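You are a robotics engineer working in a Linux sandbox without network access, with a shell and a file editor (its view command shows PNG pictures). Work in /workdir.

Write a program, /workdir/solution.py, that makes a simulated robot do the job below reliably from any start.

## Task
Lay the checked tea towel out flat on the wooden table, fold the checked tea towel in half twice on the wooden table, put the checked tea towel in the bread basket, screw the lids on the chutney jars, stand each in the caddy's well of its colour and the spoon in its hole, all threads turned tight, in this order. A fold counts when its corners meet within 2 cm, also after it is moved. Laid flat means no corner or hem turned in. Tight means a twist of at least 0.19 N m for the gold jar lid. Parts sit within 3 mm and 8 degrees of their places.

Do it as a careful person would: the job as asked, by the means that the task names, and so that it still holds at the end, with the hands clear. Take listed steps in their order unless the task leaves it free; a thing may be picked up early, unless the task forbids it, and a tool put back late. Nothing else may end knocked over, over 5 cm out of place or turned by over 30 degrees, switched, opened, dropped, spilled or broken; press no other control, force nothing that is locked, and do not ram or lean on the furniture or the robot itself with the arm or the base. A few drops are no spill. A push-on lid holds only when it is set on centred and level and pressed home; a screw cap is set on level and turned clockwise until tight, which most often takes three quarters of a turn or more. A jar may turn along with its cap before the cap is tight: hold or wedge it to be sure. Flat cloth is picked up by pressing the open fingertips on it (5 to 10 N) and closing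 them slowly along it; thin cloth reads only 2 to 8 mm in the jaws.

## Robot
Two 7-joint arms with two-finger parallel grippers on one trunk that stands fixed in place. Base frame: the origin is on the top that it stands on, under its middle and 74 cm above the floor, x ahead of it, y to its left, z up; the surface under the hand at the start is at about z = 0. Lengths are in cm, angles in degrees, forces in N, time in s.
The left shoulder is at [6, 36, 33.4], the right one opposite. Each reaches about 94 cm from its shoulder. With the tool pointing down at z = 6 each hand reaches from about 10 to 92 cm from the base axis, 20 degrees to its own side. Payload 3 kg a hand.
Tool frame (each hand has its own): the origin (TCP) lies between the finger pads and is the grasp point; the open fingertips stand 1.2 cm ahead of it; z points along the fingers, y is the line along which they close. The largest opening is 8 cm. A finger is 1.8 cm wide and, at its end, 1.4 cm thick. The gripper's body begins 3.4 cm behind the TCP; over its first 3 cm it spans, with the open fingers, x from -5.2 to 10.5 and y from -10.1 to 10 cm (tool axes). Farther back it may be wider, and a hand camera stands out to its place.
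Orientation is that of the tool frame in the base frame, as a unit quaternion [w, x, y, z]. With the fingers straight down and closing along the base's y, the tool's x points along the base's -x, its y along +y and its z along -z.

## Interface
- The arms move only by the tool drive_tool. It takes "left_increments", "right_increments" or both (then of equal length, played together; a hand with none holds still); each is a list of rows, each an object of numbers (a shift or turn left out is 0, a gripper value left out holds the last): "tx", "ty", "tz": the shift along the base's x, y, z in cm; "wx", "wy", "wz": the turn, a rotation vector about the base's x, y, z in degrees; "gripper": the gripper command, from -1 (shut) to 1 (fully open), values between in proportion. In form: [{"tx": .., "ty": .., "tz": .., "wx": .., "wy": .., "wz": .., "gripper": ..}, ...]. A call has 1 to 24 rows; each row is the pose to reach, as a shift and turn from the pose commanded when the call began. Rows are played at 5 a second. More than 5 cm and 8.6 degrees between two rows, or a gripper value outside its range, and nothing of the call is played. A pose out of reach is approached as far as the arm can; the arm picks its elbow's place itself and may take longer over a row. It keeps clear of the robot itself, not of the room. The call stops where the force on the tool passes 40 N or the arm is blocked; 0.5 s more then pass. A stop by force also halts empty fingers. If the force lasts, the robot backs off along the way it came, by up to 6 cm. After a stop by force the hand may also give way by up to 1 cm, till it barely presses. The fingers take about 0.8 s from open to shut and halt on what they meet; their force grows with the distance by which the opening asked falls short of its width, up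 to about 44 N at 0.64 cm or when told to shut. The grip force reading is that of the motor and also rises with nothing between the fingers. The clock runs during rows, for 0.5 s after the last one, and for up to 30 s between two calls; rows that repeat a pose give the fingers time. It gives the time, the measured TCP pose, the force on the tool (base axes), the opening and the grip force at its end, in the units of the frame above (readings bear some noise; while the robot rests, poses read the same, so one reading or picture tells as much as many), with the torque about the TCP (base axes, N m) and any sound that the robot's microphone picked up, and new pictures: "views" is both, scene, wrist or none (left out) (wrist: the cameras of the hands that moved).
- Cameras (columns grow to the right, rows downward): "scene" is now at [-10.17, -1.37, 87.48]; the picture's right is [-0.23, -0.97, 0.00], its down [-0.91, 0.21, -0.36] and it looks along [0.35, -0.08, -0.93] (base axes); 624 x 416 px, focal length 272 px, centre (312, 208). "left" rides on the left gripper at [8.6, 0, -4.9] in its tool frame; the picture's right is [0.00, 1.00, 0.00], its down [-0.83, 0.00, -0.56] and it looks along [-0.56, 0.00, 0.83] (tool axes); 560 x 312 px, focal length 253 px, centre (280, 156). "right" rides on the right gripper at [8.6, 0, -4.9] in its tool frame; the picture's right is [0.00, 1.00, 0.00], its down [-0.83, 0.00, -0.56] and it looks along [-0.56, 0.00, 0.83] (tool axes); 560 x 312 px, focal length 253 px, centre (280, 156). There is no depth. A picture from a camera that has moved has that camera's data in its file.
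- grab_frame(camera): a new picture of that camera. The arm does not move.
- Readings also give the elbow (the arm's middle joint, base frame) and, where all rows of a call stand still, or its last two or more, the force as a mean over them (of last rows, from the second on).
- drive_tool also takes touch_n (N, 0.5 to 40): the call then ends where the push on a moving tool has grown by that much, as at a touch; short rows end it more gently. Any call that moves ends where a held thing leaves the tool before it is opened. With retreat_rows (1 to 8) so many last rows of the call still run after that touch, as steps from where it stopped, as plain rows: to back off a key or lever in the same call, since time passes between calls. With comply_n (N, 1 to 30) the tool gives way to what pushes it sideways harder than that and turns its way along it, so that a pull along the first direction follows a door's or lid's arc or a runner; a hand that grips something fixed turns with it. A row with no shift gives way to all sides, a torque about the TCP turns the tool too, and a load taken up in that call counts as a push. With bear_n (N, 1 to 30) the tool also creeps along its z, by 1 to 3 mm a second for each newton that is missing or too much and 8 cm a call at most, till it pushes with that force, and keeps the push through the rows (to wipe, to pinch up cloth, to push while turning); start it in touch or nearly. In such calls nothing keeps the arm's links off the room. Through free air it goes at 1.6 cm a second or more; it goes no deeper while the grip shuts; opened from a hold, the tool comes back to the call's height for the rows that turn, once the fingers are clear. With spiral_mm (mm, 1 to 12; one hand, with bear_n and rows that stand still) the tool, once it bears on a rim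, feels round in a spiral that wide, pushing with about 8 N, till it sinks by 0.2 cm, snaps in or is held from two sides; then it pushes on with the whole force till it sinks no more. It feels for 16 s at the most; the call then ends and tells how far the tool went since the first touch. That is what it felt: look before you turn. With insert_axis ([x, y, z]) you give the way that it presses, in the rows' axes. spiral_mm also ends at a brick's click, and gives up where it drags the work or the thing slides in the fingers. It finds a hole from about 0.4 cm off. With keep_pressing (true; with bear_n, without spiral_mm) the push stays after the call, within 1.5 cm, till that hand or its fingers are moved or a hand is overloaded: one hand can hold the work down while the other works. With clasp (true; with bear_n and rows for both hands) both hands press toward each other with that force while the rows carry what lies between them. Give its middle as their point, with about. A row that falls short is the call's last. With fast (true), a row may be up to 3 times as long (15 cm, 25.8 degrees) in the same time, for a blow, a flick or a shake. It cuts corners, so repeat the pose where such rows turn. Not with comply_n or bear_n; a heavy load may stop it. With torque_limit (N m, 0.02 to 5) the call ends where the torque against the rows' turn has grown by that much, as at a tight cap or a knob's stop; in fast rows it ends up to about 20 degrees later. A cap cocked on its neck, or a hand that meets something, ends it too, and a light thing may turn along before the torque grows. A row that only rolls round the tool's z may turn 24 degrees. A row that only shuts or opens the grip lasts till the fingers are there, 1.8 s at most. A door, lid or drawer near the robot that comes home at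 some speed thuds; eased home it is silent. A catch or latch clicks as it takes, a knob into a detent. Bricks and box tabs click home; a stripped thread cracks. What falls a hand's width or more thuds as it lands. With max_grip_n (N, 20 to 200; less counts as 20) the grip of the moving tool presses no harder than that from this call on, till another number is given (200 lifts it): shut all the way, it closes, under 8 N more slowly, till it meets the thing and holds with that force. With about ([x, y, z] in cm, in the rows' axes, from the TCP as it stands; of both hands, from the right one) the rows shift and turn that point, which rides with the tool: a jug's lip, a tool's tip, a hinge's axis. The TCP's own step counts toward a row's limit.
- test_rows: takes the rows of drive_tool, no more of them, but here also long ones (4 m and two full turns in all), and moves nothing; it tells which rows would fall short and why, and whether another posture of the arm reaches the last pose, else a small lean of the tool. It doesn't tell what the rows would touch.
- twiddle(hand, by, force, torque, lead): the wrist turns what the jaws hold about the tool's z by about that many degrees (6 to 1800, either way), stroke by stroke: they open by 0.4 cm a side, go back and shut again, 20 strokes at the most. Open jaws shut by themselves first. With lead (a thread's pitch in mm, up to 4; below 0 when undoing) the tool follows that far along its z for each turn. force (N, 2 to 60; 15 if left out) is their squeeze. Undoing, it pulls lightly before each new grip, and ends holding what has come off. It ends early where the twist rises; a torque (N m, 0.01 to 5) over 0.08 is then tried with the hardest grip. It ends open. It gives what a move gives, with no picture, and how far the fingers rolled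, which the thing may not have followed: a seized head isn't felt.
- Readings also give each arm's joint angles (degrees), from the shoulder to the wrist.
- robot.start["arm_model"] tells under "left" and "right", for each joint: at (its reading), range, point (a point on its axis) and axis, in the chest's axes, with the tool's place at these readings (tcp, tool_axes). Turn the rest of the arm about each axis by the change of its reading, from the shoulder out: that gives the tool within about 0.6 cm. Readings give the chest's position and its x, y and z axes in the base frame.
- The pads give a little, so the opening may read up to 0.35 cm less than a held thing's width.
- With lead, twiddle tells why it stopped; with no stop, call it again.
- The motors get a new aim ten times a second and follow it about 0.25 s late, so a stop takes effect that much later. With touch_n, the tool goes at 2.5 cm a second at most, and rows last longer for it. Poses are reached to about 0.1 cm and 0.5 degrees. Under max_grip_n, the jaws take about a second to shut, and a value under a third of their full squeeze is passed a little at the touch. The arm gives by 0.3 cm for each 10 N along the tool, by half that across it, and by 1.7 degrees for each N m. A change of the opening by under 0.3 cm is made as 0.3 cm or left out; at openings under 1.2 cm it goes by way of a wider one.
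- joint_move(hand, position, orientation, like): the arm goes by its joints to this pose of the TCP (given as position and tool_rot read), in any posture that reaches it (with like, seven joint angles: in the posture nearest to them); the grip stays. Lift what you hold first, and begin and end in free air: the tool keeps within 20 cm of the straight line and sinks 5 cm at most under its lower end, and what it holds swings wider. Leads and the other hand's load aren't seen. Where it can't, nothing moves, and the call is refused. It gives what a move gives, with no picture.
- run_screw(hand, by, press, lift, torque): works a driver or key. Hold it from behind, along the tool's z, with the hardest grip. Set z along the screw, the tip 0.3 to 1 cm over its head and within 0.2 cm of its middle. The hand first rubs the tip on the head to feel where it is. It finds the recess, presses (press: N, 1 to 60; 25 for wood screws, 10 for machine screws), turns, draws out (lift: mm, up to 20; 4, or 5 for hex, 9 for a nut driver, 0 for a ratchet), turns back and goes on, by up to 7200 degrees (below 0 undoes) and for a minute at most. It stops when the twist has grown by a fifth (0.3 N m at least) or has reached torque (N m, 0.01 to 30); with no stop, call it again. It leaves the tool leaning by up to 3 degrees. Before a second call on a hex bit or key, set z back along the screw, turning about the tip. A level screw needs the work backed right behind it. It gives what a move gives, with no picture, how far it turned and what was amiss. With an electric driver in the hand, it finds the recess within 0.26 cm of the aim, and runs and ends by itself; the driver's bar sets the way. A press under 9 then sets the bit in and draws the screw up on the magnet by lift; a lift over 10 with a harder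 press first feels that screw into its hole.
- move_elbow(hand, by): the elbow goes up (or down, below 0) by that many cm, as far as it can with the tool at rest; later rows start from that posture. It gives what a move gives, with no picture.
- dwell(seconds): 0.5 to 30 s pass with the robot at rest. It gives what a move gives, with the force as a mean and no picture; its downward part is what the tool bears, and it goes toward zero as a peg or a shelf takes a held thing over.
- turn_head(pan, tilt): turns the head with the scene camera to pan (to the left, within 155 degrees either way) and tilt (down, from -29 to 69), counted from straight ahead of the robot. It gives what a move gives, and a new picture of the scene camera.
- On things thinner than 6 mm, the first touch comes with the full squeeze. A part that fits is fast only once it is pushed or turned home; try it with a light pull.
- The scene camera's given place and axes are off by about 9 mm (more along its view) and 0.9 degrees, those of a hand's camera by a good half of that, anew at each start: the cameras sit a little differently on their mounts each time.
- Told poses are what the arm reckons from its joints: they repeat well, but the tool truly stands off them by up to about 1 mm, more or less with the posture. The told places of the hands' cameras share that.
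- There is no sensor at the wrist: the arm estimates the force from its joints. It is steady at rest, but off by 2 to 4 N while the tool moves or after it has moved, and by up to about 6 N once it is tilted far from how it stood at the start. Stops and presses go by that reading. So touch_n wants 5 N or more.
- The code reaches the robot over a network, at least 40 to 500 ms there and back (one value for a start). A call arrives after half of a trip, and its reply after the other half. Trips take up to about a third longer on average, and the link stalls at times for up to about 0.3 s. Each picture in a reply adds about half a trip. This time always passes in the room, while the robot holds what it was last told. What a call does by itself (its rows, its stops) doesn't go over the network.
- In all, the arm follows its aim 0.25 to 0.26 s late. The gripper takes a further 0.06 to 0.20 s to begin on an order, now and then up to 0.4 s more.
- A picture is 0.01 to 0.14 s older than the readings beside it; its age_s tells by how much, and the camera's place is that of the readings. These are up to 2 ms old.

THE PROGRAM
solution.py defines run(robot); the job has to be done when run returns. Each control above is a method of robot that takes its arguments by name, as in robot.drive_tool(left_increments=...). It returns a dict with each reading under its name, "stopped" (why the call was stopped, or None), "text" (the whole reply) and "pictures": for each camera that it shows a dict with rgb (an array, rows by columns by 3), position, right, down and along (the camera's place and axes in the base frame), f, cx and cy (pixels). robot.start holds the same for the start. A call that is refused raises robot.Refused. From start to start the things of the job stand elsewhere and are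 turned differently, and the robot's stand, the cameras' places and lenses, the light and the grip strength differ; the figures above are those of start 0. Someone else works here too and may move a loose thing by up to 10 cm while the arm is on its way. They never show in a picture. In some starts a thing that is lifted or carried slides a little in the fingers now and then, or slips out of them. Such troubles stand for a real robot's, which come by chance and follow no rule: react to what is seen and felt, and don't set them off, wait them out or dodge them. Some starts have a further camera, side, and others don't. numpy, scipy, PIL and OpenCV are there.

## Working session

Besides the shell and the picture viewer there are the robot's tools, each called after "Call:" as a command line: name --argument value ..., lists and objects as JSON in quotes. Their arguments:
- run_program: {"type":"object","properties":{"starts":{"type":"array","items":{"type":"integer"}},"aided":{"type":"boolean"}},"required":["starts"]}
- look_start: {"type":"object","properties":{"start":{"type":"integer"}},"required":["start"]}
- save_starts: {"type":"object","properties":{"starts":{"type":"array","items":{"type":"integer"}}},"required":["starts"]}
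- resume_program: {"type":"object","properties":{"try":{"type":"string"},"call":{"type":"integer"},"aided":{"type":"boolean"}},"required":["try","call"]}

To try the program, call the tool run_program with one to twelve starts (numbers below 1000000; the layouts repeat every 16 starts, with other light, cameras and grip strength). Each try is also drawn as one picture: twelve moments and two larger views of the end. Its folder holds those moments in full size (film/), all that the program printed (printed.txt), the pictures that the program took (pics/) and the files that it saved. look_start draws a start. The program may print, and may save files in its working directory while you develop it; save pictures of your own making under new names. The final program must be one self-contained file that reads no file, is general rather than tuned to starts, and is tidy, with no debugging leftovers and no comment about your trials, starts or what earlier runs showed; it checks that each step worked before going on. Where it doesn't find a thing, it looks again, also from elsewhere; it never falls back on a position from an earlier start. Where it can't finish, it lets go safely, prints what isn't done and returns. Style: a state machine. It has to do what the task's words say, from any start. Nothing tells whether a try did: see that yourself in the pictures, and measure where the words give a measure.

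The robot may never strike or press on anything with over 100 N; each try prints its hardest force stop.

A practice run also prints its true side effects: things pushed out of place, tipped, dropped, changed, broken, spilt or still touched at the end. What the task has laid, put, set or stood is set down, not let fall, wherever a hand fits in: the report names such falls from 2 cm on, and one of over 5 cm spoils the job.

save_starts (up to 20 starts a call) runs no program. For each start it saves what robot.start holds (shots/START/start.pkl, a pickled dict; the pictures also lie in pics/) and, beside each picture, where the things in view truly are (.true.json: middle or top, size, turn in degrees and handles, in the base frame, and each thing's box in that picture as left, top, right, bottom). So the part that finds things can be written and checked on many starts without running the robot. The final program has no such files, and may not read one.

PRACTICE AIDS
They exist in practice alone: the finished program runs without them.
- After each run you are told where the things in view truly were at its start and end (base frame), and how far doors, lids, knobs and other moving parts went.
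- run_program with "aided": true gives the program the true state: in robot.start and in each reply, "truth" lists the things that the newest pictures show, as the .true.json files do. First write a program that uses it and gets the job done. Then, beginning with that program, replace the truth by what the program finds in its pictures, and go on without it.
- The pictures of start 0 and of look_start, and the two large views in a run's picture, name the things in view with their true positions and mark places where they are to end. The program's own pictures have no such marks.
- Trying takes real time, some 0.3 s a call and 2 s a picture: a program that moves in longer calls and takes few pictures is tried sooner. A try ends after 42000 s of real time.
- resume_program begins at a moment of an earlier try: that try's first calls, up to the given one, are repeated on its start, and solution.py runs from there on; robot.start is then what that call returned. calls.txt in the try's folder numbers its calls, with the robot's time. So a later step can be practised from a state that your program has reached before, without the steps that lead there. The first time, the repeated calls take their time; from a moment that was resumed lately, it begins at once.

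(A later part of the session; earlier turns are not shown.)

```bash
cd /workdir && cat src/g_towel.py
```

```text
# ---------------------------------------------------------------- the towel

CLEAR_AREA = vec(57.0, 29.2)  # the middle of the free part of the table that both hands reach
HANG_HEIGHT = 53.0
EDGE_INSET, EDGE_OPENING = 3.9, 4.5  # how far inside an edge the inner finger is set, and the jaws' opening
CRUMPLED, FLAT, HALVED, QUARTERED, IN_BASKET = range(5)
SIZE = {FLAT: (WIDTH, LENGTH), HALVED: (WIDTH / 2 + 0.5, LENGTH + 0.3), QUARTERED: (WIDTH / 2 + 0.6, LENGTH / 2 + 0.6)}
LAYERS = {FLAT: 1, HALVED: 2, QUARTERED: 4}
PLACE = {FLAT: vec(43.7, 10.0), HALVED: vec(61.9, 12.9)}  # where the corner with the least room round it should lie
LEEWAY = {FLAT: vec(0.7, 0.9), HALVED: vec(0.7, 0.5)}
FLAP = 4.3  # how much cloth a fold takes into the jaws


def abreast(span, stations):
    """Paths for both hands side by side along y, from stations (x, y of the middle, z, tilt toward +x, lean).

    The lean tips the right hand, and with it its camera, over the towel and away from what stands beside it.
    """
    return {"left": [pose((x, y + span / 2), z, -90, 0, tilt) for x, y, z, tilt, _ in stations],
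            "right": [pose((x, y - span / 2), z, 90, -lean, -tilt) for x, y, z, tilt, lean in stations]}


def hanging_from(xy, z=HANG_HEIGHT):
    """The left hand's pose for holding the towel up over a place, leaning outward to keep the wrist low."""
    return pose(xy, z, heading(np.asarray(xy) - SHOULDER["left"]), 50 * z / HANG_HEIGHT)


def across_corner(corner, opening):
    """The grasp that closes across a corner's axis, with both fingers on the cloth."""
    return pose(corner.xy + (opening - 1.2) * toward(corner.inward), 0, corner.inward)


def along_edge(corner, side, offset=2.0):
    """The grasp that gathers an edge next to its corner; `side` is 1 for the corner's left edge, -1 for its right."""
    along, inward = corner.inward + 45 * side, corner.inward - 45 * side
    return pose(corner.xy + offset * toward(along) + (EDGE_INSET - EDGE_OPENING / 2) * toward(inward), 0, along)


def near_grasp(hand, corner):
    """The grasp at this hand's end of an edge that faces the robot."""
    return along_edge(corner, 1 if hand == "right" else -1)


class TowelWork:
    """States for the towel. Each one returns the state that follows.

    The towel is hung from one corner to find the opposite one, stretched between these two to bring
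    out a third, and spread from a long edge. Both hands fold it, and the right one trails it into the basket.
    """

    def __init__(self, worker):
        self.worker = worker
        self.stage = CRUMPLED
        self.towel = None
        self.box = None
        self.basket = None
        self.laid = False  # whether the towel lies as `lay_flat` left it
        self.crease = -90.0  # the heading from the folded towel's middle to its last crease
        self.insets = itertools.cycle((2.7, 3.2, 2.3))  # how far inside that crease the inner finger is set
        overview = Towel(View(worker.reading["pictures"]["scene"], Lens()), vec(37, -20), 55, last_row=np.inf)
        self.place = overview.centre if overview.found else CLEAR_AREA  # where the towel was last seen

    def undone(self):
        return ["laying the towel flat", "folding the towel once", "folding the towel again",
                "putting the towel in the basket"][self.stage:]

    # ---- looking

    def look(self, hand, xy, height, reach=32.0):
        """The towel as seen from above a place."""
        yaws = [0.0] if norm(xy - CLEAR_AREA) < 1 else heading(xy - SHOULDER[hand]) + vec(0, -40, 40)
        self.worker.travel(hand, [view_pose(xy - height * math.tan(math.radians(27.5 + lean)) * toward(yaw), height, yaw, lean)
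                                  for lean in (-18.5, -5, 10) for yaw in yaws], over=14.0)
        return Towel(self.worker.view(hand), xy, reach)

    def look_over(self, xy):
        """The towel as seen over a place by the hand on that side, with the other one out of the way."""
        if xy[1] < -34:
            self.worker.park("left")
            return Towel(self.worker.look_down("right", xy, 42, -26.0, over=22.0), xy)
        self.worker.park("right")
        return self.look("left", CLEAR_AREA if norm(xy - CLEAR_AREA) < 12 else xy, 47 if xy[1] > 0 else 38)

    def find_towel(self):
        """Looks from one place after another till a picture shows all of the towel."""
        places = [self.place, CLEAR_AREA, vec(35, 0), vec(28, -22), vec(35, -55), vec(30, 30)]
        for _ in range(9):
            xy = places.pop(0)
            with contextlib.suppress(OutOfReach):
                towel = self.look_over(xy)
                if towel.found and towel.area > 60:
                    self.towel, self.place = towel, towel.centre
                    if towel.whole or norm(towel.centre - xy) < 3:
                        return towel
                    places.insert(0, towel.centre)
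            places.append(xy)
        raise Setback("the towel is not to be seen")

    def look_at_basket(self):
        """Looks down from one place after another till the basket is seen from above; returns that view."""
        places = [vec(25, -55), vec(30, -75), vec(30, -30), vec(50, -70)]
        places = places if self.basket is None else [self.basket.centre] + places
        while places:
            xy = places.pop(0)
            with contextlib.suppress(OutOfReach):
                view = self.worker.look_down("right", xy, 42, -26.0, over=22.0)
                self.basket = find_basket(view, xy, 22)
                if self.basket is not None:
                    return view
        raise Setback("the basket is not to be seen")

    def look_close(self, hand):
        """The towel as the hand sees it from over its grasp; it has to lie where it was seen before."""
        here = self.worker.pose(hand)[:2]
        towel = Towel(self.worker.view(hand), here, 16.0)
        if towel.found:
            rim = towel.outline[towel.grid.at(towel.in_sight, towel.outline) > 0.9]
            gaps = np.linalg.norm(rim[::3, None] - self.towel.outline[::3], axis=2).min(axis=1)
            if len(gaps) and np.percentile(gaps, 60) < 1.2:
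                return towel
        raise Setback("the towel is no longer where it was")

    def confirm(self, hand, corner):
        """The same corner as the hand's camera sees it from close by."""
        return next((seen for seen in self.look_close(hand).corners() if norm(seen.xy - corner.xy) < 2.0), corner)

    def misfit(self, stage):
        """How far the towel's outline is from the rectangle that it makes at this stage."""
        self.box, stray = self.towel.rectangle()
        size = vec(self.box.depth, self.box.breadth)
        return max(stray, *np.abs((np.sort(size) if stage == QUARTERED else size) - SIZE[stage]))

    def way_back(self):
        """The shift that brings the flat or halved towel to its place."""
        return PLACE[self.stage] - self.box.corners()[0 if self.stage == FLAT else 3]

    def near_edge(self):
        """The true corners of a long edge that faces the robot, one for each hand, or None."""
        for right, left in itertools.permutations(self.towel.corners(), 2):
            along = heading(left.xy - right.xy)
            turns = (nearest_turn(right.inward - along + 45, 0), nearest_turn(left.inward - along + 135, 0))
            if LENGTH - 3.5 < norm(left.xy - right.xy) < LENGTH + 1 and abs(along - 90) < 30 and max(map(abs, turns)) < 33:
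                return {"left": left, "right": right}
        return None

    def free_corner(self, hand):
        """A corner of the towel, or else one of its tips, that this hand can pinch; or None."""
        towel = self.towel
        tips = [towel.tip(toward(heading(vec(55, 10) - towel.centre) + turn)) for turn in (0, 60, -60, 120, -120, 180)]
        return next((corner for corner in towel.uppermost(towel.corners(0.6)) + tips if norm(corner.xy - SHOULDER[hand]) > 42
                     and self.placed(hand, across_corner(corner, 5.0)) is not None), None)

    # ---- handling

    def placed(self, hand, grasp):
        """The grasp within the wrist's range, leant and turned as little as keeps the hand clear; or None."""
        middle = mid_yaw(hand, grasp)
        yaws = np.clip(nearest_turn(grasp[3], middle) + vec(0, 15, -15, 30, -30), middle - YAW_RANGE + 8, middle + YAW_RANGE - 8)
        options = [pose(grasp, 1.3, yaw, lean) for yaw in yaws for lean in (0, -8, -15, -25)]
        return next((p for p in options if self.worker.is_free(p) and 33 < norm(p[:2] - SHOULDER[hand]) < 78), None)

    def hover(self, grasps, opening):
        """Brings the hands over their grasps; returns these as the hands can take them."""
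        grasps = {hand: self.placed(hand, p) for hand, p in grasps.items()}
        if any(p is None for p in grasps.values()):
            raise Setback("there is no room for the hand at the towel")
        for hand in sorted(grasps):
            self.worker.travel(hand, at_height(grasps[hand], 13), over=13, opening=opening)
        return grasps

    def pinch_corner(self, hand, corner):
        """Pinches a corner across its axis, a little wider and farther in after each miss."""
        for opening in (5.0, 5.5, 6.0):
            grasp = self.hover({hand: across_corner(corner, opening)}, opening)[hand]
            corner = self.confirm(hand, corner)
            if self.worker.pinch({hand: pose(across_corner(corner, opening), *grasp[2:])}, opening):
                return
        raise Setback("the towel's corner could not be pinched")

    def pinch_edges(self, corners, grasp_at):
        """Pinches next to these corners, given for each hand. A hand that misses tries again, wider."""
        grasps = self.hover({hand: grasp_at(hand, corner) for hand, corner in corners.items()}, EDGE_OPENING)
        grasps = {hand: pose(grasp_at(hand, self.confirm(hand, corners[hand])), *p[2:]) for hand, p in grasps.items()}
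        for extra in (0.0, 0.5, 1.0):
            if self.worker.pinch(grasps, EDGE_OPENING + extra):
                return
            grasps = {hand: p for hand, p in grasps.items() if not self.worker.has_cloth(hand)}
        raise Setback("the towel could not be pinched")

    def span(self):
        return norm(self.worker.pose("left")[:2] - self.worker.pose("right")[:2])

    def tauten(self, longest):
        """Draws the left hand away from the right till the cloth pulls; returns how far apart they end."""
        worker = self.worker
        left, right = worker.pose("left"), worker.pose("right")
        if not worker.move(left=pose((left[0], right[1] + longest), *left[2:]), step=0.4, opening=0, touch_n=6):
            worker.move(left=shifted(worker.pose("left"), (0, -1.0)), opening=0)
        worker.check_cloth(*HANDS)
        return self.span()

    def slide(self, xy, shift, layers):
        """Presses the left hand's open fingertips on the towel here and draws it along."""
        worker = self.worker
        yaws = nearest_turn(heading(shift), mid_yaw("left", xy), 180) + vec(0, 30, -30, 60, -60, 90, -90)
        presses = [pose(xy, 0, yaw, 15 * math.cos(math.radians(yaw))) for yaw in yaws]
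        presses = [at_height(p, contact_height(p, layers) - 0.3) for p in presses]
        press = next((p for p in presses if worker.is_free(p, 8.0) and worker.is_free(shifted(p, shift), 8.0)), None)
        if press is None:
            raise Setback("there is no room for the hand at the towel")
        worker.travel("left", at_height(press, 3), over=12, opening=8.0)
        worker.move(left=press, step=0.3)
        count = min(MAX_ROWS, math.ceil(norm(shift) / 0.7))
        worker.play({"left": [dict(zip(ROW_KEYS, shift * i / count)) for i in range(1, count + 1)]})
        worker.move(left=shifted(worker.pose("left"), -unit(shift), 10))
        self.place = self.place + shift

    def fold_over(self, way, length, breadth, holds, top):
        """Takes the edge from which `way` points into the towel, and lays it on the opposite one.

        `holds` gives for each hand how far left of the middle it takes hold, and its lean at the
        start and at the end. The lift to the height `top` draws the opposite edge within reach.
        """
        worker, layers = self.worker, LAYERS[self.stage]
        origin = self.box.centre - length / 2 * way

        def at(hand, along, z, done):
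            side, *leans = holds[hand]
            xy = origin + along * way + side * left_of(way)
            yaw = nearest_turn(heading(-side * left_of(way)), mid_yaw(hand, xy))
            return pose(xy, z, yaw, np.interp(done, (0, 1), leans))

        def paths(stations):
            return {hand: [at(hand, *station) for station in stations] for hand in HANDS}

        if not all(worker.is_free(at(hand, FLAP - 2.75, FINGERTIP, 0)) for hand in HANDS):
            raise Setback("there is no room for the hands at the towel")
        for hand, z in zip(HANDS, (13, 8)):
            worker.travel(hand, at(hand, FLAP - 2.75, z, 0), over=z + 2, opening=5.5)
        self.look_close("left")
        worker.scoop({hand: at(hand, FLAP, 0, 0) for hand in HANDS}, -way, 5.5, layers)
        if not all(worker.holds(hand, 0.1 * layers, 2.0) for hand in HANDS):
            raise Setback("the pinch did not take all layers")
        self.stage, stage = CRUMPLED, self.stage
        worker.carry(**paths([(FLAP, 8, 0), (2.5, 0.6 * top, 0.5), (2.0, top, 1)]), step=2.5)
        end, way = self.far_edge(origin + (length / 2 + 1.5) * way, way, breadth)
        origin, radius, low = end - length / 2 * way, length / 2 - FLAP, 2.2 + 2 * PLY * layers
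        worker.carry(**paths([(along * radius, FINGERTIP + up * radius, 1)
                              for along, up in ((0.05, 1.17), (0.43, 0.94), (0.78, 0.48))]), step=2.0)
        with contextlib.suppress(Setback):
            end, way = self.far_edge(end, way, breadth)
        origin = end - length / 2 * way
        worker.carry(**paths([(radius - 1.0, low + 1.8, 1), (radius, low, 1)]), step=2.0)
        self.wipe_open({hand: at(hand, radius, low, 1) for hand in HANDS}, way, 2 * layers)
        self.stage, self.place = stage + 1, end - length / 4 * way
        return end, way

    def far_edge(self, guess, way, breadth):
        """The middle of the edge that trails on the table, and the direction toward it, from its corners."""
        towels = [Towel(self.worker.view(hand), guess, breadth / 2 + 8, last_row=np.inf) for hand in HANDS]
        corners = sorted((corner for towel in towels if towel.found for corner in towel.corners(0.5)),
                         key=lambda corner: -corner.likeness)
        ends = {}
        for side, corner in itertools.product((-1, 1), corners):
            if (norm(corner.xy - guess - side * breadth / 2 * left_of(way)) < 6
                    and abs(nearest_turn(corner.inward - heading(-way) - 45 * side, 0)) < 15):
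                ends.setdefault(side, corner)
        if len(ends) == 2:
            return (ends[1].xy + ends[-1].xy) / 2, left_of(unit(ends[-1].xy - ends[1].xy))
        for side, corner in ends.items():
            way = -toward(corner.inward - 45 * side)
            return corner.xy - side * breadth / 2 * left_of(way), way
        raise Setback("the edge to fold onto is not to be seen")

    def wipe_open(self, holds, way, layers):
        """Lets go of a folded-over edge; the trailing finger wipes its turned-back hem open and presses it."""
        steps = [(-0.6, 0.7, 1.5), (-1.2, 0.7, 3.5), (-1.6, 0.7, 5.5), (-1.6, 0.6, 7.0), (-1.6, 0.5, 7.0)]
        steps += [(along, 0.25, 6.0 - along) for along in np.linspace(-1, 3.3, 6)]
        steps += [(3.3, up, 2.7) for up in (0.1, -0.05, -0.2, -0.28, -0.28, 1.0, 3.0)]

        def at(p, along, up, width, roll):
            z = contact_height(p, layers) + up + (width / 2 + 1.4) * math.sin(math.radians(roll))
            return tipped(pose(p[:2] + (along + width / 2 - 1.2 * math.sin(math.radians(roll))) * way, z, *p[3:]), way, roll)

        self.worker.play_grips({hand: [p] + [at(p, *step, min(2.0 * i, 6.0)) for i, step in enumerate(steps, 1)]
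                                for hand, p in holds.items()}, [width for _, _, width in steps])
        self.worker.move(**{hand: shifted(self.worker.pose(hand), -3 * way, 8) for hand in holds})

    def press_corner(self, end, way, side):
        """Strokes down the corner that lies so far left of the middle of the edge just laid, with shut fingers."""
        worker = self.worker
        press = pose(end - way + (side - math.copysign(1.0, side)) * left_of(way), 0, heading(way) - 90)
        press[2] = contact_height(press, LAYERS[self.stage])
        worker.park("right")
        worker.travel("left", shifted(press, -2.6 * way, 3), over=10, opening=0)
        worker.move(left=[shifted(press, -2.4 * way, 0.7), shifted(press, z=0.25)], step=1.0)
        worker.move(left=[shifted(press, z=-0.2), shifted(press, z=0.4)], step=0.3)
        worker.lift("left", 8)

    # ---- states

    def survey(self):
        """Looks at the towel and picks the step that brings it on from how it lies."""
        towel = self.find_towel()
        if self.stage < HALVED or self.misfit(self.stage) > 2.2:
            self.stage = FLAT if self.misfit(FLAT) < 1.0 and towel.evenness(self.box) > 0.78 else CRUMPLED
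        if self.stage == QUARTERED:
            return self.put_in_basket
        if self.stage != CRUMPLED:
            if (np.abs(self.way_back()) > LEEWAY[self.stage]).any():
                return self.bring_back
            return self.fold_once if self.stage == FLAT else self.fold_again
        if self.laid and self.misfit(FLAT) < 3.5 and self.box.point(self.box.depth / 2, 0)[0] < 72:
            return self.smooth
        edge = self.near_edge()
        if edge and not self.laid and all(self.placed(hand, near_grasp(hand, edge[hand])) is not None for hand in HANDS):
            return self.lay_flat
        return self.hang_from_corner

    def fetch(self):
        """Draws a towel that the left hand cannot reach toward the middle of the table."""
        worker = self.worker
        corner = self.free_corner("right")
        if corner is None:
            raise Setback("the towel lies out of reach")
        worker.park("left")
        self.pinch_corner("right", corner)
        held = worker.pose("right")
        worker.carry(right=[at_height(held, 14), pose((39, max(held[1], -30)), 16, 0), pose((41, 2), 4, 45)])
        worker.release(["right"])
        self.place = vec(38, -12)
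        return self.survey

    def hang_from_corner(self):
        """Lifts the towel by one corner and trails it down, so that the opposite corner comes to lie at its end."""
        worker, towel = self.worker, self.towel
        corner = self.free_corner("left")
        if corner is None:
            return self.fetch
        worker.park("right")
        self.pinch_corner("left", corner)
        start, held = vec(42, -14), worker.pose("left")
        over = np.clip(towel.centre, (34, -24), (49, 36))
        worker.carry(left=[at_height(held, 8), hanging_from((held[:2] + over) / 2, 26), hanging_from(over),
                           hanging_from((41, (over[1] + start[1]) / 2)), hanging_from(start)], step=4.0)
        self.place, self.laid = CLEAR_AREA, False
        worker.carry(left=[hanging_from((43, -8), 41), pose((47, 16), 27, -70, 20), pose((54, 51), 14, -90)], step=3.0)
        return self.stretch_diagonal

    def stretch_diagonal(self):
        """Takes the towel's end with the right hand and lays it down from its diagonal, the side corners trailing."""
        worker = self.worker
        self.towel = self.look("right", vec(49, 18), 32)
        if not self.towel.found:
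            raise Setback("the towel's end is not to be seen")
        self.pinch_corner("right", self.towel.tip(vec(0, -1)))
        worker.carry(**abreast(32, [(48, 29, 18, 0, 0), (47, 24, 31, 0, 0)]))
        span = self.tauten(45)
        y = 8.0 + span / 2
        worker.carry(**abreast(span, [(56, y, 31, 25, 15), (71, y, 31, 55, 15)]), step=4.0)
        paths = abreast(span, [(71, y, 25, 55, 20), (65, y, 21, 40, 20), (55, y, 12, 15, 15), (45, y, 4.5, 0, 5)])
        paths["left"].append(pose((41, 47), 3, -90))
        paths["right"].append(pose((40, 7), 3, 90))
        worker.carry(**paths, step=2.5)
        worker.release(["left"])
        return self.spread_from_edge

    def spread_from_edge(self):
        """Takes the other end of the long edge that the right hand holds, and spreads the towel from that edge.

        That edge has to lie uppermost, or the other half of the towel would hang over it.
        """
        worker = self.worker
        self.towel = towel = self.look("left", CLEAR_AREA, 47)
        held = worker.pose("right")[:2]
        corners = [corner for corner in towel.uppermost(towel.corners()) if corner.xy[0] > held[0] + 8] if towel.found else []
        if not corners or not 31.5 < norm(corners[0].xy - held) < 40 or towel.skew(corners[0]) > 8:
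            worker.release(["right"])
            return self.survey
        short_side = -math.copysign(1, nearest_turn(heading(held - corners[0].xy) - corners[0].inward, 0))
        self.pinch_edges({"left": corners[0]}, lambda _, corner: shifted(along_edge(corner, short_side, 1.3), yaw=180))

        def crosswise(span, stations):
            paths = abreast(span, stations)
            return dict(paths, left=[pose(p, p[2], 0, p[5], -25) for p in paths["left"]])

        worker.carry(left=[at_height(worker.pose("left"), 8)], right=[pose((44, 10), 10, 90)])
        worker.carry(**crosswise(29, [(48, 25, 22, 0, 0), (44, 25, 35, 0, 0)]))
        paths = crosswise(self.tauten(32), [(40, 27.5, 35, 0, 0), (40, 27.5, 29, 0, 0), (57, 27.5, 22, 30, 15)])
        paths["left"] += [pose((60, 44), 19, 0, 25, -25), pose((65, 44), 12, 10, 15, -15), pose((66, 44), 3.5, 10, 15)]
        paths["right"] += [pose((59, 15), 19, 80, -5, -25), pose((63, 19), 12, 50, 15), pose((64, 20), 3.5, 50, 15)]
        worker.carry(**paths)
        worker.release(HANDS)
        return self.survey

    def lay_flat(self):
        """Takes the clean near edge by both ends and lays the towel down toward the robot."""
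        worker = self.worker
        self.pinch_edges(self.near_edge(), near_grasp)
        span, y = LENGTH - 4.2, CLEAR_AREA[1]
        worker.carry(**abreast(min(span, self.span()), [(47, y, 18, 0, 0), (52, y, 33, 15, 15)]), step=4.0)
        worker.carry(**abreast(span, [(73, y, 33, 55, 15)]), step=3.0)
        worker.call("dwell", seconds=2.0)  # a hem that swings forward as it lands is turned under
        worker.carry(**abreast(span, [(73, y, 30.5, 55, 15), (69, y, 28, 50, 15), (65, y, 24.7, 40, 15)]), step=1.2)
        worker.carry(**abreast(span, [(57, y, 17, 20, 10), (46, y, 5, 0, 0), (42, y, 1.75, 0, 0)]), step=2.5)
        worker.play({hand: [{"tx": -w / 2, "gripper": gripper_value(w)} for w in (0, 1.25, 2.5, 2.5)] for hand in HANDS})
        worker.release(HANDS, 2.5)
        self.laid = True
        return self.survey

    def smooth(self):
        """Slides the towel by its far edge, which draws out what is tucked under at the near one."""
        self.slide(self.box.point(self.box.depth / 2 - 2.2, 0), 4.3 * self.box.ahead, 1)
        return self.survey

    def bring_back(self):
        """Slides the towel by its leading side to where the hands can work on it."""
        box, shift = self.box, self.way_back()
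        shares = np.abs([unit(shift) @ box.ahead, unit(shift) @ box.left])
        room = (vec(box.depth, box.breadth) / 2 - np.maximum(3.5, 1.5 + 5.4 * shares[::-1])) / (shares + 1e-6)
        self.slide(box.centre + room.min() * unit(shift), shift, LAYERS[self.stage])
        return self.survey

    def fold_once(self):
        """Lays the near edge on the far one."""
        holds = {"left": (LENGTH / 2 - 1.3, 0, 0), "right": (2.3 - LENGTH / 2, 8, -15)}
        end, way = self.fold_over(self.box.ahead, WIDTH, LENGTH, holds, 18.5)
        for side in (LENGTH / 2, -LENGTH / 2):
            self.press_corner(end, way, side)
        return self.survey

    def fold_again(self):
        """Lays the strip's right end on its left one. The hands lean apart to keep the wrists clear of each other."""
        self.worker.move(left=[pose((58, 36), 30, -90), pose((58, 34), 20, self.box.yaw - 180, 22)])
        end, way = self.fold_over(self.box.left, LENGTH, self.box.depth, {"left": (-6.4, 22, 22), "right": (6.2, 14, 14)}, 26.5)
        self.crease = heading(-way)
        self.press_corner(end, way, -self.box.depth / 2)
        return self.survey

    def put_in_basket(self):
        """Takes the towel by its last crease and trails it along the table and over the rim, so that it stays flat."""
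        worker, box, opening = self.worker, self.box, 4.4
        worker.park("left")
        self.look_at_basket()
        self.crease = nearest_turn(box.yaw + 90 * (box.breadth > box.depth), self.crease, 180)
        forward = toward(self.crease)
        pin = pose(box.centre + (max(box.depth, box.breadth) / 2 - next(self.insets)) * forward, 0, self.crease + 90)
        pin = self.placed("right", pin)
        if pin is None:
            raise Setback("there is no room for the hand at the towel")
        worker.travel("right", at_height(shifted(pin, opening / 2 * forward), 13), over=14, opening=opening)
        self.look_close("right")
        worker.scoop({"right": pin}, forward, opening, 4)
        worker.check_cloth("right")
        lane = [pose((44, 11), 5.5, -35, 0, 15), pose((40.5, 4), 6.5, -15, 0, 15), pose((39.5, -8), 6, 0, 0, 15),
                pose((40, -34), 6, 0, 0, 15), pose((40.3, -40), 9, 0, 0, 15), pose((41, -54), 9.5, 5, 0, 15)]
        for p in lane:
            if p[1] < pin[1] - 3:
                worker.carry(right=p, step=2.5)
                self.place, self.crease = p[:2] - 8 * toward(p[3] - 90), p[3] - 90
        path = self.way_into_basket()
        worker.carry(right=path[:-1], step=2.0)
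        self.place, self.crease = self.basket.centre, self.basket.yaw - 180
        worker.move(right=path[-1], step=1.0, opening=0, touch_n=10)
        worker.release(["right"], 4.0, 20.0)
        return self.check_basket

    def way_into_basket(self):
        """A path that swings wide, so that the towel comes in line with the basket before it is drawn in."""
        basket = self.basket
        turn = pose((max(44, basket.point(21, 0)[0]), basket.point(23, -7)[1]), 9.5, -15, 0, 15)
        stations = [(17, -6, 9, -70, 0), (8, -2.5, 8, -90, 0.5), (0, -1.3, 6.5, -90, 1), (-5.5, -0.8, 5.5, -90, 1),
                    (-8, -0.5, 3.5, -90, 1)]
        for lean in (15, 22, 30):
            path = [turn] + [pose(basket.point(ahead, left), z, basket.yaw + yaw, -share * lean, 15 * (1 - share))
                             for ahead, left, z, yaw, share in stations]
            if self.worker.reaches("right", path):
                return path
        raise OutOfReach("the basket is out of reach")

    def check_basket(self):
        towel = Towel(self.look_at_basket(), self.basket.centre, z=BASKET_FLOOR + 1.0)
        if towel.found:
            self.place = towel.centre
            local = (towel.outline - self.basket.centre) @ np.array([self.basket.ahead, self.basket.left]).T
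            if (np.abs(local) < (BASKET_LENGTH / 2, BASKET_WIDTH / 2)).all():
                self.stage = IN_BASKET
                return None
        raise Setback("the towel does not lie inside the basket")

    def recover(self):
        """Lays down what the hands still hold, and gets them clear."""
        worker = self.worker
        holding = [hand for hand in HANDS if worker.has_cloth(hand) and worker.pose(hand)[2] > 10]
        for hand in HANDS:
            if hand not in holding:
                worker.release([hand])
                worker.park(hand)
        if holding:
            high = float(np.clip(max(worker.pose(hand)[2] for hand in holding), 12, 35))
            paths = abreast(float(np.clip(self.span(), 20, 28)), [(46, 27, high, 0, 0), (53, 27, 3.5, 0, 0)])
            worker.move(**{hand: paths[hand] for hand in holding}, step=3.0)
            self.place = CLEAR_AREA
            worker.release(holding)
```

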